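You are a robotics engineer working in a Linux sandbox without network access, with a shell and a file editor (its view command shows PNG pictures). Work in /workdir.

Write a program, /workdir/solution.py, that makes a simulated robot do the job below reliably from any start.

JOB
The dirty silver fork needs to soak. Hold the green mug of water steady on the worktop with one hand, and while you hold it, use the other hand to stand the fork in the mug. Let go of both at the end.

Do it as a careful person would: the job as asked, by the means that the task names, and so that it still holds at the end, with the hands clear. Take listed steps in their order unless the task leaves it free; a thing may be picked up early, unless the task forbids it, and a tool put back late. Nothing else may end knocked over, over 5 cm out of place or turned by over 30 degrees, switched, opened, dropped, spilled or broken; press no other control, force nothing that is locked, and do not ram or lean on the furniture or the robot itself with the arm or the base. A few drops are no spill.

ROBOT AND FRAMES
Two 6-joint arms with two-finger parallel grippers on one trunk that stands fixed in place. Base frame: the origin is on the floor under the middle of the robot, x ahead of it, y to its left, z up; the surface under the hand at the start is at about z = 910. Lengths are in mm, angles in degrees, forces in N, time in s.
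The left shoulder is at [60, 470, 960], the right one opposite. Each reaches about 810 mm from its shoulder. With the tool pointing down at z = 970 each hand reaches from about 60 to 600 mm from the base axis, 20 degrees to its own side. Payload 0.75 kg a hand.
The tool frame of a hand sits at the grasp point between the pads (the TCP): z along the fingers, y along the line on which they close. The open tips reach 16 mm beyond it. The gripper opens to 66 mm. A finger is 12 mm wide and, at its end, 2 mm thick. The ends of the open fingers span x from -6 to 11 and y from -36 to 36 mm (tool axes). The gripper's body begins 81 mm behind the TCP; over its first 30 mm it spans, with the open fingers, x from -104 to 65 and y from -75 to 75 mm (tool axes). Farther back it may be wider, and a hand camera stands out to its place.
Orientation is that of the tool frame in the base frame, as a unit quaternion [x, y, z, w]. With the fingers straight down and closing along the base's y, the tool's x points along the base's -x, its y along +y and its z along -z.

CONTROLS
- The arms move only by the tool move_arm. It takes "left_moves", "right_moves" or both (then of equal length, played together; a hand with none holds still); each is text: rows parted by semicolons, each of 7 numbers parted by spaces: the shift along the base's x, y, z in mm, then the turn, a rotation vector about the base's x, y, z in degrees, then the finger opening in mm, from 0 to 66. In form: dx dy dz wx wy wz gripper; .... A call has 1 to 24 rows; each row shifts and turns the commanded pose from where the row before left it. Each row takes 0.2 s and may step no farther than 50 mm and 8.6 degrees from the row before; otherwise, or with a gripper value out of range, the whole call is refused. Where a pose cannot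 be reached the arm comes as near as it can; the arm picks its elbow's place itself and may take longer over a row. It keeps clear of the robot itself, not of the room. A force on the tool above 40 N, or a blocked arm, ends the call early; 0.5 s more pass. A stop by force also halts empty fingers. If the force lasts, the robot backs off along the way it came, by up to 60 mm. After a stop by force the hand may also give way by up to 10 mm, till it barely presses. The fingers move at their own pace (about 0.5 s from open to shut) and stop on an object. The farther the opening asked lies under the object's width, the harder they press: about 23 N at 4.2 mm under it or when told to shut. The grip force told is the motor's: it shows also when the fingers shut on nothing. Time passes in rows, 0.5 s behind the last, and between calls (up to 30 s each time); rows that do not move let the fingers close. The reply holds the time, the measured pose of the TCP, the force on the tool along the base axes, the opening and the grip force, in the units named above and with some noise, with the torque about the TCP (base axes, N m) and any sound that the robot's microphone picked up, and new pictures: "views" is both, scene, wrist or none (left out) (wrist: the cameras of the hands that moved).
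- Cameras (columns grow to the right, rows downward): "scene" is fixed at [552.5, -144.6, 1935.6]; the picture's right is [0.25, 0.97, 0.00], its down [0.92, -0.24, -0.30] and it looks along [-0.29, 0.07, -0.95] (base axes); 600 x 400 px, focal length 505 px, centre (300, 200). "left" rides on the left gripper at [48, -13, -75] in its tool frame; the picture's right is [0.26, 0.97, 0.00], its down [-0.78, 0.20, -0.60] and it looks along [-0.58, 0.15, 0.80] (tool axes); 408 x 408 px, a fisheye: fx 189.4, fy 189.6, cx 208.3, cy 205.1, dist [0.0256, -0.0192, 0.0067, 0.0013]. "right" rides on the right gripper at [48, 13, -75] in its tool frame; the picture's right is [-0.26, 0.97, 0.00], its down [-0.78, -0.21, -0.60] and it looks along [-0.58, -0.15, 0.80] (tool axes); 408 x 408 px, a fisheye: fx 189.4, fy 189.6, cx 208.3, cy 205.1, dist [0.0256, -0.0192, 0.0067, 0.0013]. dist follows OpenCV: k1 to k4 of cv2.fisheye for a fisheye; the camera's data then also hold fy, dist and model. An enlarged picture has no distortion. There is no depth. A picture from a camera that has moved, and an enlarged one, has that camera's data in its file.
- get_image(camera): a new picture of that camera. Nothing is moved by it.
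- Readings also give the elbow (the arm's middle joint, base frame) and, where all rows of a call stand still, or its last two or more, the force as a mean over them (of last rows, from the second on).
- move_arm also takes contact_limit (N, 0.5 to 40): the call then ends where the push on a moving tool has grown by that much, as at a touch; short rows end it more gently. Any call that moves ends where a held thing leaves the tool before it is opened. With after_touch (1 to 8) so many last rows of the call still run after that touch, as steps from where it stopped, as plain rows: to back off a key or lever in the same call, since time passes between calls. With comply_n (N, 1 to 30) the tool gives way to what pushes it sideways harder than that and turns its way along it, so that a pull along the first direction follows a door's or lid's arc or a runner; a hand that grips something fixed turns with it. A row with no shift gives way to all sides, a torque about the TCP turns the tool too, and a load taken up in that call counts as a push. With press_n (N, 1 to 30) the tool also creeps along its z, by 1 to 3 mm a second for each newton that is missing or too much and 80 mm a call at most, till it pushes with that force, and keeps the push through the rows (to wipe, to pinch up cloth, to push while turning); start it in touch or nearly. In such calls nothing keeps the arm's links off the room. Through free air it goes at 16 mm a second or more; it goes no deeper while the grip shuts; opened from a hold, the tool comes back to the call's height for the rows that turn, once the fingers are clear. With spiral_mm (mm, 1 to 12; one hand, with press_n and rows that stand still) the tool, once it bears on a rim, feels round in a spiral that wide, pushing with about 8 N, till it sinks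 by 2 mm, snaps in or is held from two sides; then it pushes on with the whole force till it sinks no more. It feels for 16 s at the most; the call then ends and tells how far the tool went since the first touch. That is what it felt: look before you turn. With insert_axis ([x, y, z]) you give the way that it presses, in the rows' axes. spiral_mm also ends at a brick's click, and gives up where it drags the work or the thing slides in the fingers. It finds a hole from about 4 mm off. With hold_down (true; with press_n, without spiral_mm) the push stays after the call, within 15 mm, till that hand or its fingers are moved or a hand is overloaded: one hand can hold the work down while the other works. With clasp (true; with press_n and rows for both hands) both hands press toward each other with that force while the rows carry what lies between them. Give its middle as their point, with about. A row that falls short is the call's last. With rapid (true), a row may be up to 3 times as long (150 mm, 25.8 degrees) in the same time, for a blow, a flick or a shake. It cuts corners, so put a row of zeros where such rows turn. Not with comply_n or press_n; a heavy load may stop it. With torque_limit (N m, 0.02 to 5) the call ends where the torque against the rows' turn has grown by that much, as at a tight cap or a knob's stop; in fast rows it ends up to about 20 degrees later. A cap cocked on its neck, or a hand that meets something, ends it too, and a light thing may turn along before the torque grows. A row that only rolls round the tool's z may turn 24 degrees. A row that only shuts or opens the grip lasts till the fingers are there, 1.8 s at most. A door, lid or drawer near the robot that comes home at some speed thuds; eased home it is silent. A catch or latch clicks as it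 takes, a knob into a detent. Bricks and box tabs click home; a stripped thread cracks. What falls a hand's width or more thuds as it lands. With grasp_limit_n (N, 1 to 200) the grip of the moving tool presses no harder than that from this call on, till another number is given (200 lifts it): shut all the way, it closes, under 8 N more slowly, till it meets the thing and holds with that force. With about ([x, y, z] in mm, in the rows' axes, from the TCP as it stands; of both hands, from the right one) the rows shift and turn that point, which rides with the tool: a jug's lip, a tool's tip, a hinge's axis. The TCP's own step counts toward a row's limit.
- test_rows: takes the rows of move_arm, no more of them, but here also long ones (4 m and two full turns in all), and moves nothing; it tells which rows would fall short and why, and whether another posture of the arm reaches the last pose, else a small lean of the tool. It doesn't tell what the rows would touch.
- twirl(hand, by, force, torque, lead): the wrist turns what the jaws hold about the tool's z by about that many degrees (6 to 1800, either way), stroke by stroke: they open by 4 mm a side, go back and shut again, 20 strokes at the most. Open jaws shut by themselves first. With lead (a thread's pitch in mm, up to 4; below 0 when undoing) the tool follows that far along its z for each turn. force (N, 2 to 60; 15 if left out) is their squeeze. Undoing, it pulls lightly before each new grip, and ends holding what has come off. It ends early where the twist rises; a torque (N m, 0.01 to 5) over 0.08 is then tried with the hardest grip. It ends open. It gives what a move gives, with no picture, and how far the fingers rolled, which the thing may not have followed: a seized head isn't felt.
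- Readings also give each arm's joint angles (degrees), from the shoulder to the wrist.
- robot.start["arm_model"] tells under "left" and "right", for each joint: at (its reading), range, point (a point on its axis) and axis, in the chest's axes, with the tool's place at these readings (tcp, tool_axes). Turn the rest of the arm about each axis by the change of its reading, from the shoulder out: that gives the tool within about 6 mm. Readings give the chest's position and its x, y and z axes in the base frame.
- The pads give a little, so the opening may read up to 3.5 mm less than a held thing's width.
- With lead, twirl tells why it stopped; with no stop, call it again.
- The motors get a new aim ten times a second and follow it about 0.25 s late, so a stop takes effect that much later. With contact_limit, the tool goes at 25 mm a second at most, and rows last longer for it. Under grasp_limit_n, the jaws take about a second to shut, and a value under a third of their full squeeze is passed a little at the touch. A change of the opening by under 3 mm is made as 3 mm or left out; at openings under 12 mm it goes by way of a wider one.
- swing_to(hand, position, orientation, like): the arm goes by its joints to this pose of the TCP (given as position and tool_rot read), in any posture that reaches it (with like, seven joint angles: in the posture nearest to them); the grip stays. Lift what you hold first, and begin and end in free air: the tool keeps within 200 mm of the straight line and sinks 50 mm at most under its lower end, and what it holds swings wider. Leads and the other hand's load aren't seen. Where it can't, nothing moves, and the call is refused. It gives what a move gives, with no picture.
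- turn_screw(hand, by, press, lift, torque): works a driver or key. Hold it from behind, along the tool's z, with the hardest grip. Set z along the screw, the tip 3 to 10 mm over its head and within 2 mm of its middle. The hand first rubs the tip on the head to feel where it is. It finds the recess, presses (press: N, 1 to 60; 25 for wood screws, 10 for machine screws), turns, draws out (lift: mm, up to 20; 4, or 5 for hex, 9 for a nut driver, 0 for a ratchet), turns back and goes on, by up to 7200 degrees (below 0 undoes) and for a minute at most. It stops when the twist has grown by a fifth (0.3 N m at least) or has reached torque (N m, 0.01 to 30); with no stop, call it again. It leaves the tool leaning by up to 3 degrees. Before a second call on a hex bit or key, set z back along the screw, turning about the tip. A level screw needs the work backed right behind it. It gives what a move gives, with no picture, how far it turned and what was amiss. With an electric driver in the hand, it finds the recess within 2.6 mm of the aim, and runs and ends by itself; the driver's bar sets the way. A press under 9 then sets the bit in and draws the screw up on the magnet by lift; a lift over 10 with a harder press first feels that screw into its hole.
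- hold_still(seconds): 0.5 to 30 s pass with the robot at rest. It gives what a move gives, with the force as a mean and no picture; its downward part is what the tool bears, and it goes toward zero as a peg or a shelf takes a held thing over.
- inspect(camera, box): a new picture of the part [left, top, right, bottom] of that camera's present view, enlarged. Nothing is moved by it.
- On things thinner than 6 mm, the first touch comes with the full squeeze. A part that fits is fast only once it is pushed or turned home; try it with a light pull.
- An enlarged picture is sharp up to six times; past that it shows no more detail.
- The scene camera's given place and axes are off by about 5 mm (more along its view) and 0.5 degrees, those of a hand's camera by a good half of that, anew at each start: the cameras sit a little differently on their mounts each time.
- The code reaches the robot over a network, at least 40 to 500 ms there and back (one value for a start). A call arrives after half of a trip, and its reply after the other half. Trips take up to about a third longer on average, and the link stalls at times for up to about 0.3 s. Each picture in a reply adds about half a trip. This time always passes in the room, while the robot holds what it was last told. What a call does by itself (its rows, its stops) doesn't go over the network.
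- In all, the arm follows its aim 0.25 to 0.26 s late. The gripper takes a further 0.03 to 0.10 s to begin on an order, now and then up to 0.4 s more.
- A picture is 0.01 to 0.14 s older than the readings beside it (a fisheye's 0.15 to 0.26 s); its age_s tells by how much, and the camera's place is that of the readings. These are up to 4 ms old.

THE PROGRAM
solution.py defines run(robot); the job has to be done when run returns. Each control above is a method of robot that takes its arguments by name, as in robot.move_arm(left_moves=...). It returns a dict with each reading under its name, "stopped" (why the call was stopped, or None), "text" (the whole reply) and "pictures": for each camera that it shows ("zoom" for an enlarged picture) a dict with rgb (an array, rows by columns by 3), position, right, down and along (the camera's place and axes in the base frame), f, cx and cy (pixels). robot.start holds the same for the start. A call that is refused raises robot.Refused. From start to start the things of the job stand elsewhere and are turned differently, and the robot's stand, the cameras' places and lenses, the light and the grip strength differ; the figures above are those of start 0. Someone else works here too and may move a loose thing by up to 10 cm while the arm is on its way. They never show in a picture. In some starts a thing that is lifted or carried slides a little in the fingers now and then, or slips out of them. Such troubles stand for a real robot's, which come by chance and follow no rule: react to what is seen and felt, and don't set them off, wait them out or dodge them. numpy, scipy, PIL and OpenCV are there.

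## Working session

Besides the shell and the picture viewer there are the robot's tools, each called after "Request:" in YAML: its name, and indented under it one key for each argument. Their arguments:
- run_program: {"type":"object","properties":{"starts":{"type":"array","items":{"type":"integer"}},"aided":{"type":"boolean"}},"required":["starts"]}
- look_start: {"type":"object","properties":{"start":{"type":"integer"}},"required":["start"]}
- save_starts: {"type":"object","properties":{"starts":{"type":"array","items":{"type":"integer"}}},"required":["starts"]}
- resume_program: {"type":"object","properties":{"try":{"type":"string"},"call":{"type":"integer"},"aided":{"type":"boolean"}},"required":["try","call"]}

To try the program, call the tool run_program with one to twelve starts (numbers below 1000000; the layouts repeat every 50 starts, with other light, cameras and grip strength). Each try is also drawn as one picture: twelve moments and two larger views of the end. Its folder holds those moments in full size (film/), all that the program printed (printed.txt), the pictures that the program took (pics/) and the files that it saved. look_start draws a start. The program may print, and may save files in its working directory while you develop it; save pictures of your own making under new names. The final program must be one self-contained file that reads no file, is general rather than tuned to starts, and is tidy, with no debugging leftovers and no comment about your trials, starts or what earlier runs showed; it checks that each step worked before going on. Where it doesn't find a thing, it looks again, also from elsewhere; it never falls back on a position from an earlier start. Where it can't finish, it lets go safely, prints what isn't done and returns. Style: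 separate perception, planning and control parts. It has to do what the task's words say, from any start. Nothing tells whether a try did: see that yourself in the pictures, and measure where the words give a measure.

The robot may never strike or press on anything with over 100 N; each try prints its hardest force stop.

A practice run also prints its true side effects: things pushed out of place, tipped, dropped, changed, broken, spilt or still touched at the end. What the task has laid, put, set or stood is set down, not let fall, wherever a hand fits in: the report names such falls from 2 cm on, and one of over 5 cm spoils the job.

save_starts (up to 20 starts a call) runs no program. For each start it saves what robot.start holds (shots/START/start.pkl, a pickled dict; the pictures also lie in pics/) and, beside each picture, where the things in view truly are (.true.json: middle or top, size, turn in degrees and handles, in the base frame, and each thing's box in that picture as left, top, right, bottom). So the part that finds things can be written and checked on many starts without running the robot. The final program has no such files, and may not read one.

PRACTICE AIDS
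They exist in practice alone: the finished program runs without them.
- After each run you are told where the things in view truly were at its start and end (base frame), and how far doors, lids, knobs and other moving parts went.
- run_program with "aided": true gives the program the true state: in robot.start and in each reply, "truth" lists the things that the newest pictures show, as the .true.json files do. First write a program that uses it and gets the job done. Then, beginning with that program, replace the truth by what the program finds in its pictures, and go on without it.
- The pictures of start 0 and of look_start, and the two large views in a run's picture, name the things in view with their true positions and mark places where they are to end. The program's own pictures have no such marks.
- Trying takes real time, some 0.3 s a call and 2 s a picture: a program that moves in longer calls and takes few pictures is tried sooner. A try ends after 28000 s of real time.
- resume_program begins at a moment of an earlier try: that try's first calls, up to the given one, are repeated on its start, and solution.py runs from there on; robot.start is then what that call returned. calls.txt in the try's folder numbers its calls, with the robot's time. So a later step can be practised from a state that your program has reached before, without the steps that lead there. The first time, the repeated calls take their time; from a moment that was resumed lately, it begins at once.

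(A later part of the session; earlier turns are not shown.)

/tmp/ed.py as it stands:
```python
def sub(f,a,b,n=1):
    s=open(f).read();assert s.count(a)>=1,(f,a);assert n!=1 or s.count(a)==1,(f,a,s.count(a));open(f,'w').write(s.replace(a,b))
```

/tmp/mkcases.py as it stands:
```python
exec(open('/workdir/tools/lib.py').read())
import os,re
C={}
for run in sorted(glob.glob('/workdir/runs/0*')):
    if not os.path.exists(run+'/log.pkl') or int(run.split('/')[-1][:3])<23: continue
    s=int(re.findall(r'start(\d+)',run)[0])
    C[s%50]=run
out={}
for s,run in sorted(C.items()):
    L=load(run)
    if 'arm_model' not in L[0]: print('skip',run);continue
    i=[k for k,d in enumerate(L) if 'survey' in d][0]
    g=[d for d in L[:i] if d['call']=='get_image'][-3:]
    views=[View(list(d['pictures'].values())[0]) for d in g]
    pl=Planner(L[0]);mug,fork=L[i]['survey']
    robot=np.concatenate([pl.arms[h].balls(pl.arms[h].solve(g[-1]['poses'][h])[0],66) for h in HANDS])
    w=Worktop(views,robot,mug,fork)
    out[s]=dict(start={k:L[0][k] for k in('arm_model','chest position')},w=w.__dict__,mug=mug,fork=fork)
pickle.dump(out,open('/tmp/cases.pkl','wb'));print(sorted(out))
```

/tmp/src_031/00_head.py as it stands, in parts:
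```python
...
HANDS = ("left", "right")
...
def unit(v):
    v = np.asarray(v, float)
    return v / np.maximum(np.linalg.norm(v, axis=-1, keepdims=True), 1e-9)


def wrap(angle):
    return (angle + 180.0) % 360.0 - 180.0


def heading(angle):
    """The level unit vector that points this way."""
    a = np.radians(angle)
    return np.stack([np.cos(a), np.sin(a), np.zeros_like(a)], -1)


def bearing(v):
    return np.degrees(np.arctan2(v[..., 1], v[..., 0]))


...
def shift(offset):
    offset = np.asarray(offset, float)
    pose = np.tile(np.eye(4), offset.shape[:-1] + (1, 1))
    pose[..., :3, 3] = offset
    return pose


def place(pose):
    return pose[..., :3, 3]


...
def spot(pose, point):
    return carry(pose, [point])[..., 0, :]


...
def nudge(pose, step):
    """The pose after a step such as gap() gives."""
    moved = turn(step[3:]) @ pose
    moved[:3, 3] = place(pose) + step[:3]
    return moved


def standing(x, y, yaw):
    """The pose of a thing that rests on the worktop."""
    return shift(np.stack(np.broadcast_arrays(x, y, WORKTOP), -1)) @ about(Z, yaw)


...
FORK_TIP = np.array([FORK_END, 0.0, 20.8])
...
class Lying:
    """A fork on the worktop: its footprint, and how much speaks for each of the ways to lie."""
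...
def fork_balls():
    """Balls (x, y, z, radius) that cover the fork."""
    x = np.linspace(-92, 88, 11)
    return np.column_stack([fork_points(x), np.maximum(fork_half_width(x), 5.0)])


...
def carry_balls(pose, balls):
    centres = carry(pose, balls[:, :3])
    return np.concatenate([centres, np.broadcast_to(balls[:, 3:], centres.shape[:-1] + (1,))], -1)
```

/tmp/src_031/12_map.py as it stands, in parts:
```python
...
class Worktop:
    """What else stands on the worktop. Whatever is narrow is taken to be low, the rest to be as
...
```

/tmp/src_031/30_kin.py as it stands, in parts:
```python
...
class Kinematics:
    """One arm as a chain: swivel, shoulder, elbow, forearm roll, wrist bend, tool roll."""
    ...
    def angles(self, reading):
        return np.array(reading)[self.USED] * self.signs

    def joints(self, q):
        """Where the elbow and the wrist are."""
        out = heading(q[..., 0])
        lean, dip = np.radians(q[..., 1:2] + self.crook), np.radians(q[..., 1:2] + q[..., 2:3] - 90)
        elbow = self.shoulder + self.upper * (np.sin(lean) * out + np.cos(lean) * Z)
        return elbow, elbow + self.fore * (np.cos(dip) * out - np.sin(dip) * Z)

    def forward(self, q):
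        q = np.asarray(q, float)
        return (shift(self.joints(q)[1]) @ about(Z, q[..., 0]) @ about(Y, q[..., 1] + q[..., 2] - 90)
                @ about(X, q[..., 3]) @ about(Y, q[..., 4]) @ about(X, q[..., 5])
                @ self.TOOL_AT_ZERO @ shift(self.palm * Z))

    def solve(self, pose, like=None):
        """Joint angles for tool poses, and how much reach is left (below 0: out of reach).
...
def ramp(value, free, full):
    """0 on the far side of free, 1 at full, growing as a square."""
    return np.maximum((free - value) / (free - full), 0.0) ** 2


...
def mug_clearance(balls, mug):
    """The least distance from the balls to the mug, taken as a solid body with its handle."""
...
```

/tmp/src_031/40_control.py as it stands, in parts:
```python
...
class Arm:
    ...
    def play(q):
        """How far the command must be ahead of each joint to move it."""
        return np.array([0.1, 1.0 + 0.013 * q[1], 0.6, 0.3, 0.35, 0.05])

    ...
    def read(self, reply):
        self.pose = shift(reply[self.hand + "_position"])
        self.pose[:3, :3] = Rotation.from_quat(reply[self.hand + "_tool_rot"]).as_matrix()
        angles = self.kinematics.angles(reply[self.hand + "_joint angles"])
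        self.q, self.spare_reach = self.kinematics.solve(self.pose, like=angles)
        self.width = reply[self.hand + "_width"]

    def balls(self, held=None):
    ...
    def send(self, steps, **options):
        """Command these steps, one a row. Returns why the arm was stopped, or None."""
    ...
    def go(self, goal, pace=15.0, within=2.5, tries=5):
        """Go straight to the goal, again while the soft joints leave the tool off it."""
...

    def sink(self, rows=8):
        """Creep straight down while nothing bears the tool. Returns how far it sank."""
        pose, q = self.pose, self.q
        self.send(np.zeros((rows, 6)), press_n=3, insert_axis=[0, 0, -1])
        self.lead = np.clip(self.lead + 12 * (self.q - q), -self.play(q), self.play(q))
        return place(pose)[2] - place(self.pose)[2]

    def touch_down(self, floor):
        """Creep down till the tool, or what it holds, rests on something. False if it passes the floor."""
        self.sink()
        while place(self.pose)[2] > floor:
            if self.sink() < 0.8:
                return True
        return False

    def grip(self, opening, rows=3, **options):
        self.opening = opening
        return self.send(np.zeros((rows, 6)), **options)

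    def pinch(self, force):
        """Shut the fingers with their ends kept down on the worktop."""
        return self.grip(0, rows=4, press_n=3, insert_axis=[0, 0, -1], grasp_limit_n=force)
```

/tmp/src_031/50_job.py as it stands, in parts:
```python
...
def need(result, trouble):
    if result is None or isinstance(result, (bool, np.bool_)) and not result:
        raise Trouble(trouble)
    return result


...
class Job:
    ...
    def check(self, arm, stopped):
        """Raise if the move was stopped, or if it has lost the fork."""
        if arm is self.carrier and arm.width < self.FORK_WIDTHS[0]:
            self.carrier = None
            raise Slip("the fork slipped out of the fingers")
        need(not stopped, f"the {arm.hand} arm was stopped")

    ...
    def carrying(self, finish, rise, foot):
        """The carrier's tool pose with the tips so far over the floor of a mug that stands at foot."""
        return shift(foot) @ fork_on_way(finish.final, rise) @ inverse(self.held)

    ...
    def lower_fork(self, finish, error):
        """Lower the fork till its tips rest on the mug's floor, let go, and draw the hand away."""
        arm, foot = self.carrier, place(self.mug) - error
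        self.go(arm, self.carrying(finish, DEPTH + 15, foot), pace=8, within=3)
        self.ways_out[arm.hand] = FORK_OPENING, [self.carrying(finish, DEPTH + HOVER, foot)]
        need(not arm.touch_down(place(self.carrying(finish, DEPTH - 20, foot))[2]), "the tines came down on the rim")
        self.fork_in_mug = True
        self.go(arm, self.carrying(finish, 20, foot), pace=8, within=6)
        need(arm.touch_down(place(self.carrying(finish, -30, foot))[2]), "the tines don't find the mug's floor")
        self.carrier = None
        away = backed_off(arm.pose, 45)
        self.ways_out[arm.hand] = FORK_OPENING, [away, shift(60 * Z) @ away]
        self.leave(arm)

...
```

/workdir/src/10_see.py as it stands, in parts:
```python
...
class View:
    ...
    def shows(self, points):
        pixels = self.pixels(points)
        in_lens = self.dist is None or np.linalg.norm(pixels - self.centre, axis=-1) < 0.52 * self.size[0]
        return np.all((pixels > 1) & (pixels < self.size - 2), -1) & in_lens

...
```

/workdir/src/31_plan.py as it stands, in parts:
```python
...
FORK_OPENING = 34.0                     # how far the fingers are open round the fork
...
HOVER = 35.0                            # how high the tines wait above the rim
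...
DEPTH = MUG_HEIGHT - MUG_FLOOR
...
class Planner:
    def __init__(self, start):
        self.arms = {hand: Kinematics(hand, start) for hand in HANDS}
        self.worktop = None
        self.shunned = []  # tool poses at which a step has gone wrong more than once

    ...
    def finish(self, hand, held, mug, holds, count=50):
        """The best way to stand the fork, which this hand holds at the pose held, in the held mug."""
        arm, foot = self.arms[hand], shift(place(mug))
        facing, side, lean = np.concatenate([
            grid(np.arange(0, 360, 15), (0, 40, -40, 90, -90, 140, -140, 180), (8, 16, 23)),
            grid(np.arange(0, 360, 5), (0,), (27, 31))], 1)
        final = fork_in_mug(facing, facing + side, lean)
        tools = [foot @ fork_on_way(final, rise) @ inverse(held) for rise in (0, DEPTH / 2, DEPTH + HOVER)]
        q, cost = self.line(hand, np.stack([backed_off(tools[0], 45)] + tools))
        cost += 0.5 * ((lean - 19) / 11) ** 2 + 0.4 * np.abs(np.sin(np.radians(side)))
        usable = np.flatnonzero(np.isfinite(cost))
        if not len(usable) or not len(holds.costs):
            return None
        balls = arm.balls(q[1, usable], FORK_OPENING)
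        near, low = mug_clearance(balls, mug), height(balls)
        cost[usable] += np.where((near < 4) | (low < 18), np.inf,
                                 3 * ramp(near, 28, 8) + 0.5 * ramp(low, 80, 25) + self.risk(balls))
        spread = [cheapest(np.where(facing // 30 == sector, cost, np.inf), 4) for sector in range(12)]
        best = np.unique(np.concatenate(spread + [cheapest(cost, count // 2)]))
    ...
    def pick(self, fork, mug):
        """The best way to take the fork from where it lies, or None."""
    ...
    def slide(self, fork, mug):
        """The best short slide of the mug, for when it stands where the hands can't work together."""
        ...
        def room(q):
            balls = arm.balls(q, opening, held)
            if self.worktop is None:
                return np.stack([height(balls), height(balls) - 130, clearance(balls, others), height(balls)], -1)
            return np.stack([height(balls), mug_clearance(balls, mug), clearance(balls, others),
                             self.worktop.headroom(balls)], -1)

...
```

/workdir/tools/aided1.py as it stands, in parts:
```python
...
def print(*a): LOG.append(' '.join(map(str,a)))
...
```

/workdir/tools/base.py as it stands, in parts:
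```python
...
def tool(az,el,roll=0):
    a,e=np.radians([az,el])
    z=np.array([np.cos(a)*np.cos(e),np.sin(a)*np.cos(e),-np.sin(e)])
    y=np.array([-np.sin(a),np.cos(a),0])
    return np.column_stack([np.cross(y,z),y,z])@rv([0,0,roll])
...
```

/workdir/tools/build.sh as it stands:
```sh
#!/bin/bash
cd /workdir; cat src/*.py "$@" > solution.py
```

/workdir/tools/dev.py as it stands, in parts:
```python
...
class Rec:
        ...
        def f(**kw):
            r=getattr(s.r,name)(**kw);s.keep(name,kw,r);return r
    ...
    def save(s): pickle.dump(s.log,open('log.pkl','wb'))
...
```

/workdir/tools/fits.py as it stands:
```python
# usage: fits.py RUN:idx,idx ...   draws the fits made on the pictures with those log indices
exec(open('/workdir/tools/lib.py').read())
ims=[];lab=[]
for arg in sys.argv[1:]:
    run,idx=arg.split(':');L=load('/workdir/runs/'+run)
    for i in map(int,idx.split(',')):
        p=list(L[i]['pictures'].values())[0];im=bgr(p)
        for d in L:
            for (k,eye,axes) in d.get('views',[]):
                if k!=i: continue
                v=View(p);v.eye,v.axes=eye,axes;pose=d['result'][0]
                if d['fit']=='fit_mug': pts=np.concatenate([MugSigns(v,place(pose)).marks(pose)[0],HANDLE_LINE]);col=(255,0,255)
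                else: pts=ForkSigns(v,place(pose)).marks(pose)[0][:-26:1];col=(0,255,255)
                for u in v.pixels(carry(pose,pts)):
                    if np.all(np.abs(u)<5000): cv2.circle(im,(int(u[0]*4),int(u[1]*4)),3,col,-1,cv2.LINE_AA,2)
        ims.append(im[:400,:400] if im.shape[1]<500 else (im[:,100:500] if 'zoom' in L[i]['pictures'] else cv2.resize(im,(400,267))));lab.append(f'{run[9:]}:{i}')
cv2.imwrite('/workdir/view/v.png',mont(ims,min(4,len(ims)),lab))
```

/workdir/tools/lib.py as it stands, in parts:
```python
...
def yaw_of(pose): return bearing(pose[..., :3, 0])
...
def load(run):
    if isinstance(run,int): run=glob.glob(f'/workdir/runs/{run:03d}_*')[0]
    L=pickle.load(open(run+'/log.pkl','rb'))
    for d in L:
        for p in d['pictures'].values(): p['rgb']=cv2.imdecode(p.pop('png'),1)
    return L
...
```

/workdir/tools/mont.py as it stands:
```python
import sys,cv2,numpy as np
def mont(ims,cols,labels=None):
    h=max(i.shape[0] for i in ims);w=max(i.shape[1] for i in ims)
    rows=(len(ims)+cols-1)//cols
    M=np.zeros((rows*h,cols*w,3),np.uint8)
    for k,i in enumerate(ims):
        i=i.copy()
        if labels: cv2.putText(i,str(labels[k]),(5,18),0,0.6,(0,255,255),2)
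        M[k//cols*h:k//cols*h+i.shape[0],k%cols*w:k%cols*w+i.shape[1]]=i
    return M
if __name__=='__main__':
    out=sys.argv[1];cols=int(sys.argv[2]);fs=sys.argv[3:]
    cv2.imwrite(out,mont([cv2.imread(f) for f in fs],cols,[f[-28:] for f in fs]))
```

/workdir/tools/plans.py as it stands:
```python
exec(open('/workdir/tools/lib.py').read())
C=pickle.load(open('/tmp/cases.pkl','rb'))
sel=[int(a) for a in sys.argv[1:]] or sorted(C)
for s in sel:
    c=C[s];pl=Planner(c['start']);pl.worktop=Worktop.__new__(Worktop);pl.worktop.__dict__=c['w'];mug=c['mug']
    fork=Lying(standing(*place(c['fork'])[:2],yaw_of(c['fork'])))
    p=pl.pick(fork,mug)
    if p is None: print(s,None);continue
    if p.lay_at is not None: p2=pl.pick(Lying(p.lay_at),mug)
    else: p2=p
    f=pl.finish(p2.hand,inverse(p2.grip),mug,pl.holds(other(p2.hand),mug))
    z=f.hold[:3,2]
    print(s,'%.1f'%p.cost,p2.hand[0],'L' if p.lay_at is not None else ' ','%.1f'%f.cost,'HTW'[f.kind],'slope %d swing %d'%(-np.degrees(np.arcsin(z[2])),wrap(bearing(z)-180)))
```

```bash
cd /workdir && python3 -c "
import numpy as np
np.set_printoptions(precision=1,suppress=True,linewidth=190)
R=np.load('/tmp/tau.npy')
for i in (1,3,5,7): print(R[R[:,0]==i][:,1:]);print()
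"
```

```text
[[ 14.3 -34.9  97.5 -28.4  82.4  35.9  -1.4  -1.1   0.7   1.5  -1.2  -1.1   0.5  -0.5  -4.2  -0.7  -2.2  -0. ]
 [-41.4   7.   80.7   1.2  59.7 128.7  -0.2  -0.3   0.6   0.7  -2.5  -0.2   0.1   2.1   6.2  -0.1   4.1  -0.1]
 [-59.1  24.1  76.1  11.2  52.5 157.5   0.2  -0.3   0.3  -0.3  -2.2   0.5   0.8   1.    4.9  -0.2   3.6  -0.1]
 [-57.7  32.   70.5  10.   47.5 159.9   0.3  -0.2   0.1  -0.1  -2.4   0.    0.2   1.2   5.9  -0.3   4.3  -0. ]
 [-57.5  31.7  70.6  10.4  47.  159.4   0.2  -2.8   1.1   0.3  -2.1  -0.2  -0.8  -0.5  -6.2   0.1  -4.2  -0. ]
 [-57.2  31.6  73.3  11.7  44.5 158.2   0.2  -2.7   1.3  -0.   -2.6  -0.   -1.2  -0.3  -6.   -0.   -4.   -0.1]]

[[  14.   -34.9   97.3  -27.9   82.5   35.7   -1.9   -1.4    1.3    1.8   -2.    -1.5    0.4   -0.5   -4.2   -0.7   -2.3   -0. ]
 [ -36.7   26.9   59.3   15.2   67.8 -109.5    0.1    0.8   -1.9   -0.9    0.3    0.4    1.4    2.5    6.5   -0.3    5.    -0. ]
 [ -36.7   27.    59.    15.2   67.9 -109.5    0.1    0.7   -1.6   -0.9    0.1    0.4    1.1    2.1    6.1   -0.2    4.7    0. ]
 [ -36.4   30.8   57.4   13.4   64.6 -108.9    0.4    0.7   -1.8   -1.4    0.     0.7    0.3    2.3    6.5   -0.3    5.1    0. ]
 [ -35.2   35.6   54.5   12.8   62.9 -109.1    0.3    0.6   -1.5   -1.    -0.1    0.5    0.2    0.9    3.4   -0.1    2.9    0.1]
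 [ -35.3   35.5   54.7   13.1   62.7 -109.4    0.2   -2.2   -0.4   -0.7   -0.3    0.5   -0.9   -1.9   -7.2    0.2   -5.6    0. ]
 [ -35.3   34.4   56.9   13.2   61.6 -109.7    0.1   -1.6   -1.5   -0.8    0.7    0.9   -0.7   -0.8   -6.6    0.2   -5.4   -0. ]
 [ -35.4   34.3   57.5   13.5   61.2 -109.9    0.3   -0.6   -1.6   -1.3    0.8    1.1   -1.3   -1.8   -5.4    0.2   -3.9    0.1]
 [ -35.3   34.2   57.6   13.4   61.2 -109.7    0.3   -0.6   -1.6   -1.2    0.8    0.9   -0.    -0.4   -2.6    0.1   -2.    -0. ]
 [ -39.4   35.6   55.    15.9   64.  -114.     0.     0.8   -2.    -1.5    0.3    0.8    2.4    3.     6.5    0.1    4.6    0.1]
 [ -39.4   35.6   54.9   15.8   64.3 -113.8   -0.     0.8   -1.9   -1.3   -0.     0.6    0.9    2.4    4.2   -0.2    2.6   -0. ]
 [ -41.6   28.5   56.1   15.2   69.9 -114.3    0.2   -1.8   -0.6   -1.1   -0.     0.4   -1.4   -0.9   -6.5    0.1   -5.5    0. ]
 [   8.3  -28.7   91.9  -23.9   82.5   20.1   -1.4   -1.3    1.     1.4   -0.9   -0.9    0.3   -0.5   -4.4   -0.7   -3.1   -0. ]
 [  13.8  -34.6   96.5  -28.    83.5   35.1   -2.    -1.1    0.8    1.8   -1.2   -1.4    0.1   -0.3   -3.9   -0.9   -2.7    0. ]
 [ -55.1   30.8   64.9   24.6   65.7  -54.6   -0.1    1.3   -2.6    0.2    0.9   -0.1    1.6    0.8    4.6   -0.4    3.8   -0. ]
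 [ -53.7   39.8   56.6   24.3   66.2  -52.8    0.1    1.4   -3.1    0.     1.4    0.1    1.5    2.2    6.4   -0.5    4.8    0. ]
 [ -54.3   37.7   62.3   27.3   61.7  -55.9   -0.1   -1.3   -1.8    0.1    0.9    0.2   -2.1   -0.6   -6.2    0.3   -5.    -0.1]]

[[ 13.5 -34.7  97.4 -27.8  82.2  35.2  -1.8  -1.6   1.6   2.   -2.1  -1.1   0.3  -0.6  -4.4  -0.9  -2.4   0. ]
 [-48.5 -27.5 129.   43.6  18.  -46.6  -0.8   1.4   0.1   4.5   0.1  -4.8   0.5  -2.5  -3.2   0.3  -0.4  -0.1]
 [-26.7  28.4  52.8 -14.8  92.8 -75.4   0.2   1.4  -1.4  -0.7   0.9   0.2   0.3  -2.9  -2.6  -0.3  -0.9  -0. ]
 [-26.7  28.4  52.9 -14.9  92.8 -75.4   0.2   1.4  -1.4  -0.6   0.9   0.2   0.3  -2.7  -2.5  -0.2  -0.9  -0. ]
 [-28.2  29.3  56.6 -11.9  88.7 -73.4  -0.1   1.4  -1.5  -0.4   0.8   0.3   0.6  -2.9  -2.7  -0.2  -0.7  -0. ]
 [-28.3  29.4  55.6 -12.5  89.6 -73.4  -0.1   0.6  -1.7  -0.4   0.6   0.1  -1.    2.9   6.5   0.4   4.5   0. ]
 [-30.3  31.3  58.   -8.6  85.9 -74.2  -0.1   1.4  -1.5  -0.2   0.8   0.    0.2  -3.6  -2.6  -0.2  -0.3  -0. ]
 [-30.4  31.2  57.2  -8.8  86.6 -74.5   0.   -1.2  -1.7  -0.6   0.7   0.3   0.5   4.2   3.6   0.6   0.9   0. ]
 [-30.5  31.3  57.3  -8.8  86.5 -74.5   0.    0.1  -1.3  -0.3   0.8   0.2   0.6  -1.5  -3.3  -0.   -2.3   0. ]
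 [-30.5  31.3  57.3  -8.8  86.5 -74.6   0.    0.1  -1.3  -0.4   0.8   0.3  -0.1  -0.1  -0.4  -0.1  -0.4  -0. ]
 [-30.5  31.3  57.2  -8.7  86.8 -74.5   0.    0.   -1.2  -0.5   0.5   0.2  -0.5   1.4   2.2   0.    1.1  -0. ]
 [-29.4  32.9  42.7  -9.2 100.1 -75.3   0.2   0.8  -1.4  -0.5   0.4  -0.1  -1.3   4.    7.8   0.1   6.1  -0. ]
 [ 13.8 -34.7  97.1 -28.1  82.6  35.   -1.8  -1.5   1.7   1.8  -2.2  -0.8   0.6  -0.3  -4.4  -0.7  -2.6  -0. ]]

[[  14.5  -34.9   97.4  -28.4   82.2   35.9    0.2   -0.9    0.5   -0.4    0.1    0.6    1.4   -0.1   -4.3   -0.2   -3.    -0. ]
 [ -47.9   17.3   83.4  -23.6   59.2 -118.5   -0.    -0.3    0.    -0.4   -1.5    0.2   -0.9    1.3    5.7    0.7    3.9    0.1]
 [ -51.3   20.1   82.4  -23.1   57.9 -126.9    0.3   -0.5    0.2   -0.7   -1.3    0.9   -1.     1.6    6.     0.6    3.8    0. ]
 [ -54.9   25.3   81.4  -24.2   50.7 -131.6   -0.1   -0.5    0.4   -0.6   -1.8    0.3   -0.6    1.     5.1    0.6    3.5    0.1]
 [ -54.5   25.4   84.4  -26.9   47.8 -129.5    0.3   -1.3    1.2   -1.    -1.6    1.3    0.7   -1.9   -4.1   -0.4   -1.9    0. ]]
```

```bash
cd /workdir && sed -i 's/R.append(np.r_\[n\*2+(h==.left.),q,qc-q,tau\])/R.append(np.r_[n*2+(h=="left"),q,qc-q,tau,d[h+"_force"],d[h+"_ft_torque"],k.crook])/' /tmp/tau.py && python3 /tmp/tau.py >/dev/null && cat > /tmp/tau2.py <<'EOF'
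exec(open('/workdir/tools/lib.py').read())
R=np.load('/tmp/tau.npy');q=R[:,1:7];dq=R[:,7:13];F=R[:,19:22];M=R[:,22:25]
st=pickle.load(open('/workdir/shots/0/start.pkl','rb'));k=Kinematics('left',st)
el,wr=k.joints(q);tcp=place(k.forward(q));ax=heading(q[:,0]+90)
near=np.flatnonzero((R[1:,0]==R[:-1,0])&(np.abs(np.diff(q,axis=0)).max(1)<8));print(len(near))
np.set_printoptions(precision=2)
for name,p in (('wrist',wr),('tcp',tcp)):
    t=np.column_stack([np.cross(p-k.shoulder,F)[:,2],(np.cross(p-k.shoulder,F)*ax).sum(1),(np.cross(p-el,F)*ax).sum(1)])/1000
    for j in range(3):
        y=dq[near+1,j]-dq[near,j];x=t[near+1,j]-t[near,j];c=x@y/(x@x);print(name,j,'sd',y.std().round(2),'c',c.round(2),'res',(y-c*x).std().round(2))
out=heading(q[:,0]);f=np.column_stack([(F*out).sum(1),F[:,2],(F*ax).sum(1),(M*ax).sum(1)])
for j in range(3):
    y=dq[near+1,j]-dq[near,j];x=f[near+1]-f[near];c=np.linalg.lstsq(x,y,rcond=None)[0];print(j,c,(y-x@c).std())
EOF
python3 /tmp/tau2.py
```

```text
496
wrist 0 sd 0.2 c -0.14 res 0.18
wrist 1 sd 1.25 c -0.38 res 0.35
wrist 2 sd 0.6 c -0.18 res 0.45
tcp 0 sd 0.2 c -0.01 res 0.19
tcp 1 sd 1.25 c -0.16 res 1.15
tcp 2 sd 0.6 c -0.08 res 0.42
0 [-0.   -0.   -0.06  0.02] 0.17560650719559218
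1 [-0.06  0.14 -0.03  0.11] 0.5059105757325323
2 [ 0.02  0.03  0.01 -0.43] 0.41025303968061144
```

```bash
cd /workdir && cat > /tmp/tau3.py <<'EOF'
exec(open('/workdir/tools/lib.py').read())
import os
R=[]
runs=[r for r in sorted(glob.glob('/workdir/runs/0*')) if os.path.exists(r+'/log.pkl') and int(r.split('/')[-1][:3])>=28]
tags={}
for n,run in enumerate(runs):
    L=pickle.load(open(run+'/log.pkl','rb'))
    if 'arm_model' not in L[0]: continue
    for h in HANDS:
        k=Kinematics(h,L[0]);last=None
        for d in L:
            if d['call'] not in('move_arm','start'): continue
            p=shift(d[h+'_position']);p[:3,:3]=Rotation.from_quat(d[h+'_tool_rot']).as_matrix()
            q=k.solve(p,like=k.angles(d[h+'_joint angles']))[0];el,wr=k.joints(q);ax=heading(q[0]+90);F=np.array(d[h+'_force']);M=np.dot(d[h+'_ft_torque'],ax)
            t=np.array([np.cross(wr-k.shoulder,F)@ax/1000,np.cross(wr-el,F)@ax/1000,M])
            if last is not None and h+'_moves' in d['kw'] and not d['stopped']:
                rows=np.array([r.split() for r in d['kw'][h+'_moves'].split(';')],float);c=last[2]
                for r in rows: c=nudge(c,r[:6])
                R.append(np.r_[n*2+(h=='left'),'press_n' in d['kw'],len(rows),tags.setdefault(d['tag'],len(tags)),q,q-last[0],t,last[1],k.solve(c,like=q)[0]-last[0],(wr-k.shoulder)@heading(q[0])])
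            last=q,t,p
R=np.array(R);np.save('/tmp/tau3.npy',R);print(R.shape,tags)
EOF
python3 /tmp/tau3.py; cat > /tmp/tau4.py <<'EOF'
import numpy as np
np.set_printoptions(precision=2,suppress=True,linewidth=170)
R=np.load('/tmp/tau3.npy');ids=R[:,0];press=R[:,1]>0;n=R[:,2];q=R[:,4:10];mv=R[:,10:16];t=R[:,16:19];t0=R[:,19:22];cmd=R[:,22:28];out=R[:,28]
for j in (1,2):
  for sg in (1,-1):
    k=~press&(n<24)&(sg*mv[:,j]>1)&(np.abs(mv[:,j])<10)
    for lo,hi in((-40,-15),(-15,5),(5,20),(20,30),(30,40),(40,70)):
        m=k&(q[:,1]>=lo)&(q[:,1]<hi)
        if m.sum()>3: print('joint',j,sg,lo,hi,m.sum(),np.percentile(t[m,j-1],[10,50,90]),'out',out[m].mean().round())
k=~press&(n<24)&(np.abs(mv).max(1)<8)&(np.abs(q[:,4])>15)
for j in (1,2):
    y=(cmd-mv)[k,j];A=(t-t0)[k];c=np.linalg.lstsq(A,y,rcond=None)[0];print(j,k.sum(),y.std(),c,(y-A@c).std())
    per=[]
    for i in np.unique(ids):
        m=ids[k]==i
        if m.sum()>10: per.append(A[m,j-1]@y[m]/(A[m,j-1]@A[m,j-1]))
    print(np.percentile(per,[5,25,50,75,95]))
EOF
python3 /tmp/tau4.py
```

```text
(3174, 29) {'survey': 0, 'take_fork': 1, '': 2, 'lower_fork': 3, 'check_end': 4, 'approach_mug': 5, 'hold_mug': 6, 'slide_mug': 7, 'lay_fork': 8}
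joint 1 1 -40 -15 14 [-1.73 -1.39 -0.9 ] out 177.0
joint 1 1 -15 5 31 [-2.42 -1.94 -1.29] out 305.0
joint 1 1 5 20 80 [-2.47 -2.04 -1.58] out 411.0
joint 1 1 20 30 105 [-2.61 -2.29 -1.59] out 474.0
joint 1 1 30 40 127 [-3.08 -2.35 -1.73] out 513.0
joint 1 1 40 70 59 [-5.43 -2.53 -1.82] out 550.0
joint 1 -1 -40 -15 55 [1.28 2.01 2.56] out 145.0
joint 1 -1 -15 5 29 [2.54 3.26 3.66] out 331.0
joint 1 -1 5 20 92 [2.98 3.78 4.18] out 415.0
joint 1 -1 20 30 102 [2.74 3.89 4.65] out 469.0
joint 1 -1 30 40 86 [3.22 4.25 4.91] out 509.0
joint 1 -1 40 70 14 [3.73 4.6  7.89] out 534.0
joint 2 1 -40 -15 100 [-2.15 -1.57 -0.98] out 150.0
joint 2 1 -15 5 35 [-2.19 -1.77 -1.38] out 324.0
joint 2 1 5 20 94 [-2.22 -1.73 -1.2 ] out 409.0
joint 2 1 20 30 102 [-2.18 -1.75 -0.79] out 473.0
joint 2 1 30 40 118 [-2.29 -1.68 -0.91] out 511.0
joint 2 1 40 70 30 [-2.   -1.4   0.78] out 544.0
joint 2 -1 -40 -15 13 [1.14 2.23 2.84] out 154.0
joint 2 -1 -15 5 25 [1.38 2.43 2.92] out 316.0
joint 2 -1 5 20 86 [1.58 2.43 2.91] out 418.0
joint 2 -1 20 30 119 [1.12 2.28 2.9 ] out 477.0
joint 2 -1 30 40 150 [0.5  2.09 2.88] out 515.0
joint 2 -1 40 70 70 [-1.43  1.45  2.32] out 550.0
1 1291 1.3681445282079026 [-0.37  0.01 -0.21] 0.42182504428445006
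[-0.42 -0.38 -0.36 -0.34 -0.3 ]
2 1291 0.6490476788066878 [ 0.06 -0.22 -0.32] 0.44942071960847235
[-0.25 -0.2  -0.17 -0.14 -0.03]
```

```bash
cd /workdir && cat > /tmp/e4.py <<'EOF'
exec(open('/tmp/ed.py').read())
f='src/40_control.py'
sub(f,'''        self.width = reply[self.hand + "_width"]
''','''        self.width, self.force = reply[self.hand + "_width"], reply[self.hand + "_force"]
''')
sub(f,'''    def sink(self, rows=8):
        """Creep straight down while nothing bears the tool. Returns how far it sank."""
        pose, q = self.pose, self.q
        self.send(np.zeros((rows, 6)), press_n=3, insert_axis=[0, 0, -1])
        self.lead = np.clip(self.lead + 12 * (self.q - q), -self.play(q), self.play(q))
        return place(pose)[2] - place(self.pose)[2]
''','''    def sink(self, rows=8, **options):
        """Creep straight down while nothing bears the tool. Returns how far it sank.

        The command creeps even while the shoulder sticks; its torque tells what lead that leaves."""
        pose, q = self.pose, self.q
        self.send(np.zeros((rows, 6)), press_n=3, insert_axis=[0, 0, -1], **options)
        lever = (self.kinematics.joints(self.q)[1] - self.kinematics.shoulder) / 1000
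        self.lead = np.clip(self.lead + 12 * (self.q - q), -self.play(q), self.play(q))
        self.lead[1] = 0.3 - 0.37 * np.cross(lever, self.force) @ heading(self.q[0] + 90)
        return place(pose)[2] - place(self.pose)[2]
''')
sub(f,'''        return self.grip(0, rows=4, press_n=3, insert_axis=[0, 0, -1], grasp_limit_n=force)
''','''        self.opening = 0
        self.sink(4, grasp_limit_n=force)
''')
f='src/50_job.py'
sub(f,'''        self.go(arm, self.carrying(finish, DEPTH + 15, foot), pace=8, within=3)
        self.ways_out[arm.hand] = FORK_OPENING, [self.carrying(finish, DEPTH + HOVER, foot)]
        need(not arm.touch_down(place(self.carrying(finish, DEPTH - 20, foot))[2]), "the tines came down on the rim")
        self.fork_in_mug = True
        self.go(arm, self.carrying(finish, 20, foot), pace=8, within=6)
        need(arm.touch_down(place(self.carrying(finish, -30, foot))[2]), "the tines don't find the mug's floor")
''','''        floor = place(self.carrying(finish, 0, foot))[2]
        self.go(arm, self.carrying(finish, DEPTH + 15, foot), pace=8, within=3)
        self.ways_out[arm.hand] = FORK_OPENING, [self.carrying(finish, DEPTH + HOVER, foot)]
        need(not arm.touch_down(floor + DEPTH - 20), "the tines came down on the rim")
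        self.fork_in_mug = True
        self.check(arm, arm.go(self.carrying(finish, 20, foot), pace=8, within=6, tries=3))
        need(arm.touch_down(floor - 30) and place(arm.pose)[2] < floor + 30, "the tines don't find the mug's floor")
''')
EOF
python3 /tmp/e4.py; grep -n "raised\|!!\|finish\|pick" runs/032_start135/log.txt | cut -c1-250
```

```text
7:pick 2.1 right  x-43 pitch 105 cant -5 cam -1
15:finish 1.6 T facing -103
16:!! stop right 30 stopped in row 20 (right hand): the held thing left the tool; the commanded pose is now th q [ 40.  28.  50.  57.  66. -41.]
23:pick 0.1 right  x-53 pitch 60 cant -4 cam -1
31:finish -0.1 T facing -120
37:    raised_fork [70, 73, 76] [2, -37, 14, -5, 0, -3] [0.12, 0.16, 0.51] [-0.01, -0.02, 0.04] tips [ 505.   51. 1051.] | F 479 59 1132 y55 t115 z1039 M 501 96 y133
42:    raised_fork [70, 73, 76, 82, 86, 90] [8, -55, 25, -5, -2, 5] [0.13, -0.07, 0.47, 0.23, 0.49, 0.48] [-0.0, -0.01, 0.11, 0.03, 0.0, 0.12] tips [ 511.   32. 1063.] | F 479 59 1134 y54 t115 z1041 M 501 96 y133
43:!! approach_mug the tines aren't to be seen over the mug | F 479 59 1134 y54 t115 z1041 M 501 96 y133
46:finish -0.1 T facing -120
52:    raised_fork [103, 106, 109] [5, -31, 16, -3, 0, -8] [0.07, 0.17, 0.53] [0.03, -0.01, 0.1] tips [ 507.   59. 1059.] | F 479 61 1137 y57 t116 z1044 M 501 96 y133
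57:    raised_fork [103, 106, 109, 115, 119, 123] [-3, -10, 6, -6, 1, -2] [0.1, 0.41, 0.5, 0.32, 0.52, 0.54] [0.32, 0.01, 0.06, 0.04, 0.02, 0.06] tips [ 499.   81. 1049.] | F 478 61 1138 y56 t116 z1045 M 501 96 y133
58:!! approach_mug the tines aren't to be seen over the mug | F 478 61 1138 y56 t116 z1045 M 501 96 y133
61:finish 0.3 T facing -165
67:    raised_fork [139, 144, 148] [-17, -1, 9, -3, 5, 1] [0.4, 0.38, 0.11] [0.41, 0.03, 0.2] tips [ 483.   88. 1045.] | F 451 88 1138 y13 t113 z1044 M 501 96 y133
72:    raised_fork [139, 144, 148, 155, 159, 164] [-17, -1, 9, -3, 5, 2] [0.4, 0.39, 0.11, 0.46, 0.45, 0.1] [0.4, 0.03, 0.19, 0.08, 0.01, 0.18] tips [ 483.   88. 1045.] | F 451 88 1139 y13 t113 z1044 M 501 96 y133
```

```bash
cd /workdir && python3 tools/fits.py 032_start135:70,73,76,82,86,103,106,109,115,119,139,144
```

```text
(no output)
```

View /workdir/view/v.png

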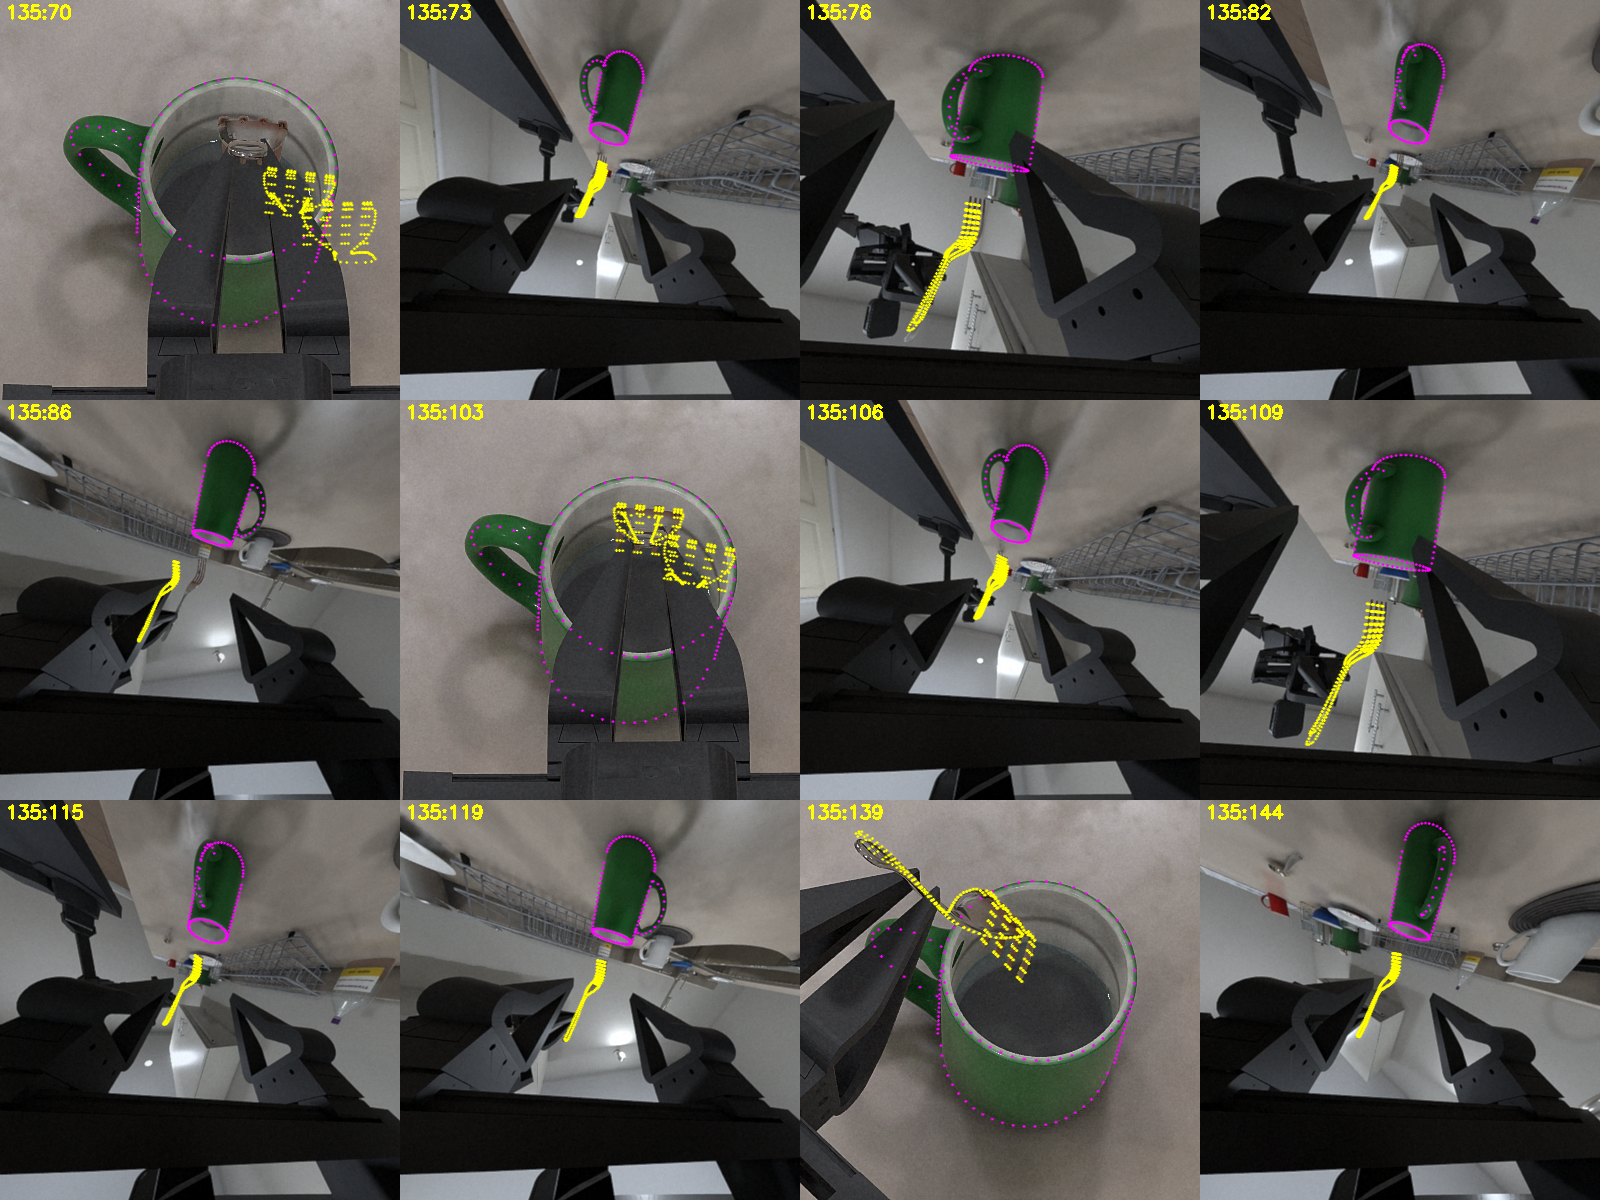

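```bash
cd /workdir && cat > /tmp/hv.py <<'EOF'
exec(open('/workdir/tools/lib.py').read())
import os
R=[]
for run in sorted(glob.glob('/workdir/runs/0*')):
    if not os.path.exists(run+'/log.pkl') or int(run.split('/')[-1][:3])<26: continue
    L=pickle.load(open(run+'/log.pkl','rb'))
    fs=[d for d in L if d.get('fit')=='fit_raised_fork']
    for k,d in enumerate(fs):
        if len(d['views'])>3: continue
        second=k+1<len(fs) and len(fs[k+1]['views'])>3
        f=d['args'][0];eye=d['views'][0][1];s=unit(eye-spot(f,FORK_TIP));ax=unit(spot(f,[-90,0,1.5])-spot(f,FORK_TIP))
        loc=s@f[:3,:3]
        R.append((np.degrees(np.arccos(s@ax)),np.degrees(np.arctan2(loc[1],-loc[0])),np.degrees(np.arctan2(loc[2],-loc[0])),d['result'][1][0],d['result'][2][0],second,run[14:]))
for r in sorted(R): 
    if r[0]<22 or r[5] or r[3]<0.3: print('%.0f side %.0f face %.0f  %.2f %.2f %s %s'%r)
print(len(R),sum(r[5] for r in R))
EOF
python3 /tmp/hv.py
```

```text
2 side -1 face -7  0.12 -0.01 True 032_start135
2 side -2 face -7  0.07 0.03 True 032_start135
3 side -3 face -6  0.31 0.52 False 029_start56
3 side 1 face -3  0.29 0.48 False 029_start59
5 side -3 face -9  0.18 0.39 False 032_start88
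5 side -2 face -10  0.47 0.68 False 031_start85
5 side -3 face -9  0.17 0.41 False 032_start88
5 side -3 face -10  0.20 0.34 False 032_start88
6 side -5 face -3  0.13 0.06 True 031_start84
7 side 1 face 1  0.27 0.17 False 031_start66
7 side 2 face -12  0.42 0.48 False 030_start70
7 side 1 face 1  0.32 0.17 False 030_start66
8 side -2 face 1  0.37 0.22 False 026_start37
8 side 4 face -13  0.39 0.48 False 028_start65
8 side 8 face -7  0.29 0.34 False 032_start100
9 side -8 face -9  0.33 0.51 False 029_start54
9 side 5 face 2  0.01 0.13 True 029_start152
10 side -9 face -10  0.31 0.24 False 029_start53
10 side 5 face -15  0.44 0.49 False 031_start72
13 side 8 face -16  0.39 0.21 False 031_start78
13 side 1 face -19  0.45 0.68 False 031_start83
14 side -9 face -17  0.39 0.32 False 030_start67
14 side -13 face -13  0.50 0.31 False 032_start88
14 side -12 face 1  0.27 0.28 False 028_start73
14 side 9 face -17  0.39 0.46 False 030_start72
15 side -4 face -20  0.53 0.63 False 032_start124
15 side 8 face 7  0.43 0.25 False 028_start63
16 side 15 face -12  0.40 0.41 True 032_start135
16 side -13 face 3  0.36 0.39 False 029_start51
16 side -3 face 10  0.43 0.02 True 031_start60
17 side 5 face 10  0.27 0.15 False 029_start102
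17 side 17 face -4  0.52 0.45 False 032_start132
17 side -14 face -16  0.46 0.37 False 030_start74
19 side -2 face -24  0.47 0.84 False 028_start60
19 side -0 face 13  0.10 -0.00 True 029_start55
19 side 10 face -22  0.30 0.47 False 030_start61
19 side -16 face -18  0.41 0.40 False 030_start71
19 side 15 face -18  0.41 0.45 False 032_start87
20 side 17 face -17  0.52 0.39 True 031_start82
20 side -8 face -24  0.44 0.60 False 031_start77
21 side 6 face -26  0.36 0.86 False 030_start76
21 side -21 face -2  0.45 0.25 False 032_start89
22 side -21 face -2  0.45 0.24 False 032_start89
22 side 12 face -25  0.55 0.43 True 028_start52
23 side 18 face -21  0.55 0.37 True 026_start31
25 side 18 face -25  0.58 0.39 True 032_start82
30 side 20 face 17  0.57 -0.00 True 028_start50
34 side 22 face -35  0.66 0.33 True 032_start136
68 13
```

```bash
cd /workdir && cat > /tmp/e5.py <<'EOF'
exec(open('/tmp/ed.py').read())
f='src/31_plan.py'
sub(f,'''        self.worktop = None
        self.shunned''','''        self.scene_camera = np.array(start["pictures"]["scene"]["position"], float)
        self.worktop = None
        self.shunned''')
sub(f,'''        cost += 0.5 * ((lean - 19) / 11) ** 2 + 0.4 * np.abs(np.sin(np.radians(side)))
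''','''        askew = np.linalg.norm(np.cross(final[:, :3, 0], unit(self.scene_camera - spot(mug, 200 * Z))), axis=1)
        cost += 0.5 * ((lean - 19) / 11) ** 2 + 0.4 * np.abs(np.sin(np.radians(side))) + 0.8 * ramp(askew, 0.35, 0.1)
''')
sub(f,'''        """The best way to stand the fork, which this hand holds at the pose held, in the held mug."""
''','''        """The best way to stand the fork, which this hand holds at the pose held, in the held mug.

        The fork had better lean askew of the scene camera's line of sight, so that its outline shows."""
''')
sub('/tmp/mkcases.py',"""start={k:L[0][k] for k in('arm_model','chest position')}""","""start={**{k:L[0][k] for k in('arm_model','chest position')},'pictures':{'scene':{'position':views[0].eye}}}""")
sub('tools/plans.py',"""wrap(bearing(z)-180)))""","""wrap(bearing(z)-180)),'sight %d'%np.degrees(np.arccos(-f.final[:3,0]@unit(pl.scene_camera-spot(mug,200*Z)))))""")
EOF
python3 /tmp/e5.py; python3 /tmp/mkcases.py >/dev/null; python3 tools/plans.py > /tmp/plans_c.txt; paste /tmp/plans_a.txt /tmp/plans_c.txt | awk -F'\t' '{printf "%-40s %s\n",$1,$2}'
```

```text
0 2.1 l   2.1 T slope 26 swing -78       0 2.5 l   2.4 T slope 26 swing -78 sight 38
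1 2.4 r L 0.1 H slope 45 swing 0         1 2.4 r L 0.1 H slope 45 swing 0 sight 19
2 10.4 r L 7.7 W slope 53 swing -165     2 10.4 r L 7.7 W slope 53 swing -165 sight 25
3 0.1 r   0.1 H slope 55 swing 0         3 0.2 r   0.2 H slope 55 swing 0 sight 26
4 0.1 r   0.1 H slope 43 swing 16        4 0.1 r   0.1 H slope 43 swing 16 sight 18
5 1.0 l   0.4 H slope 40 swing -32       5 1.0 l   0.4 H slope 40 swing -32 sight 21
6 0.1 r   0.1 H slope 45 swing 0         6 0.3 r   0.3 H slope 35 swing 0 sight 16
7 4.8 r   4.8 H slope 73 swing 44        7 4.8 r   4.8 H slope 73 swing 44 sight 22
8 1.7 r   0.6 H slope 34 swing -14       8 1.7 r   0.6 H slope 34 swing -14 sight 24
9 1.2 r   0.9 H slope 22 swing -26       9 1.2 r   0.9 H slope 22 swing -26 sight 28
10 5.3 l L 0.1 H slope 34 swing -14      10 5.3 l L 0.2 H slope 34 swing -14 sight 30
11 0.1 r   0.1 H slope 55 swing 0        11 0.1 r   0.1 H slope 55 swing 0 sight 24
12 2.9 r L 1.1 H slope 56 swing 46       12 2.9 r L 1.1 H slope 56 swing 46 sight 18
13 2.0 r   2.0 H slope 48 swing 37       13 2.0 r   2.0 H slope 48 swing 37 sight 26
14 1.8 l L 0.0 H slope 45 swing 0        14 1.8 l L 0.0 H slope 45 swing 0 sight 34
15 5.1 r L 2.3 H slope 35 swing 0        15 5.1 r L 2.3 H slope 35 swing 0 sight 32
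16 1.4 r   1.4 H slope 48 swing 61       16 1.4 r   1.4 H slope 48 swing 61 sight 18
17 2.8 l L 0.6 H slope 24 swing -13      17 2.9 l L 0.7 H slope 24 swing -13 sight 17
18 3.3 l L 0.1 H slope 35 swing 0        18 3.3 l L 0.1 H slope 35 swing 0 sight 26
19 3.1 r L 0.6 H slope 40 swing 32       19 3.1 r L 0.6 H slope 40 swing 32 sight 18
20 0.1 r   0.1 H slope 45 swing 0        20 0.1 r   0.1 H slope 45 swing 0 sight 20
21 1.4 r   1.4 H slope 48 swing 61       21 1.4 r   1.4 H slope 48 swing 61 sight 22
22 2.8 r L 0.8 H slope 41 swing 51       22 2.8 r L 0.8 H slope 41 swing 51 sight 18
23 0.2 r   0.2 H slope 53 swing 20       23 0.2 r   0.2 H slope 53 swing 20 sight 19
24 2.4 r   1.5 T slope 34 swing -63      24 2.2 l L 0.4 H slope 40 swing 32 sight 30
25 4.1 r L 2.2 H slope 59 swing 99       25 4.1 r L 2.1 H slope 59 swing 99 sight 32
26 1.2 r   1.2 H slope 48 swing 61       26 1.2 r   1.2 H slope 48 swing 61 sight 26
27 1.8 r   1.5 H slope 24 swing -13      27 1.9 r   1.2 H slope 40 swing -32 sight 27
28 2.6 l L 0.4 H slope 40 swing -32      28 2.7 l L 0.5 H slope 40 swing -32 sight 16
29 4.8 r   3.9 W slope 44 swing -135     29 4.9 l L 0.1 H slope 45 swing 0 sight 27
30 3.8 r L 1.8 H slope 65 swing 66       30 3.8 r L 1.8 H slope 65 swing 66 sight 28
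31 0.4 r   0.4 H slope 62 swing 26       31 0.6 r   0.6 H slope 62 swing 26 sight 18
32 2.5 l   2.5 T slope 26 swing -92      32 2.8 l   2.8 T slope 26 swing -92 sight 30
33 0.1 r   0.1 H slope 45 swing 0        33 0.2 r   0.1 H slope 45 swing 0 sight 17
34 2.9 r L 0.1 H slope 35 swing 0        34 2.9 r L 0.1 H slope 35 swing 0 sight 20
35 2.3 r   1.7 H slope 34 swing -14      35 2.4 r   1.7 H slope 34 swing -14 sight 22
36 1.8 r   1.8 H slope 62 swing 26       36 2.7 r   1.8 H slope 62 swing 26 sight 42
37 2.7 r L 0.5 H slope 45 swing 0        37 3.5 r L 0.5 H slope 45 swing 0 sight 23
38 0.4 r   0.3 H slope 45 swing 0        38 0.4 r   0.4 H slope 45 swing 0 sight 17
39 0.1 r   0.1 H slope 45 swing 0        39 0.1 r   0.1 H slope 45 swing 0 sight 22
```

```bash
cd /workdir; tools/build.sh tools/dev.py tools/devrun.py && cat > /tmp/rnd.py <<'EOF'
exec(open('/workdir/tools/lib.py').read())
C=pickle.load(open('/tmp/cases.pkl','rb'));rng=np.random.default_rng(int(sys.argv[1]))
for n in range(int(sys.argv[2])):
    s=int(rng.integers(40));c=C[s];pl=Planner(c['start']);w=pl.worktop=Worktop.__new__(Worktop);w.__dict__=c['w']
    for _ in range(200):
        mug=standing(*(place(c['mug'])[:2]+rng.uniform(-40,40,2)),rng.uniform(-180,180))
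        fork=Lying(standing(*(place(c['fork'])[:2]+rng.uniform(-70,70,2)),rng.uniform(-180,180)))
        b=carry_balls(fork.pose,fork_balls())
        if w.room(b)>5 and mug_clearance(b,mug)>20 and w.room(carry_balls(mug,np.array([[0,0,0,40],[60,0,0,15.]])))>5: break
    else: continue
    t=time.time();p=pl.pick(fork,mug);sl=None
    if p is None or p.cost>7: sl=pl.slide(fork,mug)
    print(s,place(mug)[:2].round(),round(yaw_of(mug)),place(fork.footprint)[:2].round(),round(yaw_of(fork.footprint)),p and round(p.cost,1),sl and round(sl.cost,1),round(time.time()-t),flush=True)
EOF
OMP_NUM_THREADS=1 nohup python3 /tmp/rnd.py 1 300 > /tmp/rnd1.txt 2>&1 &
```

```text
(no output)
```

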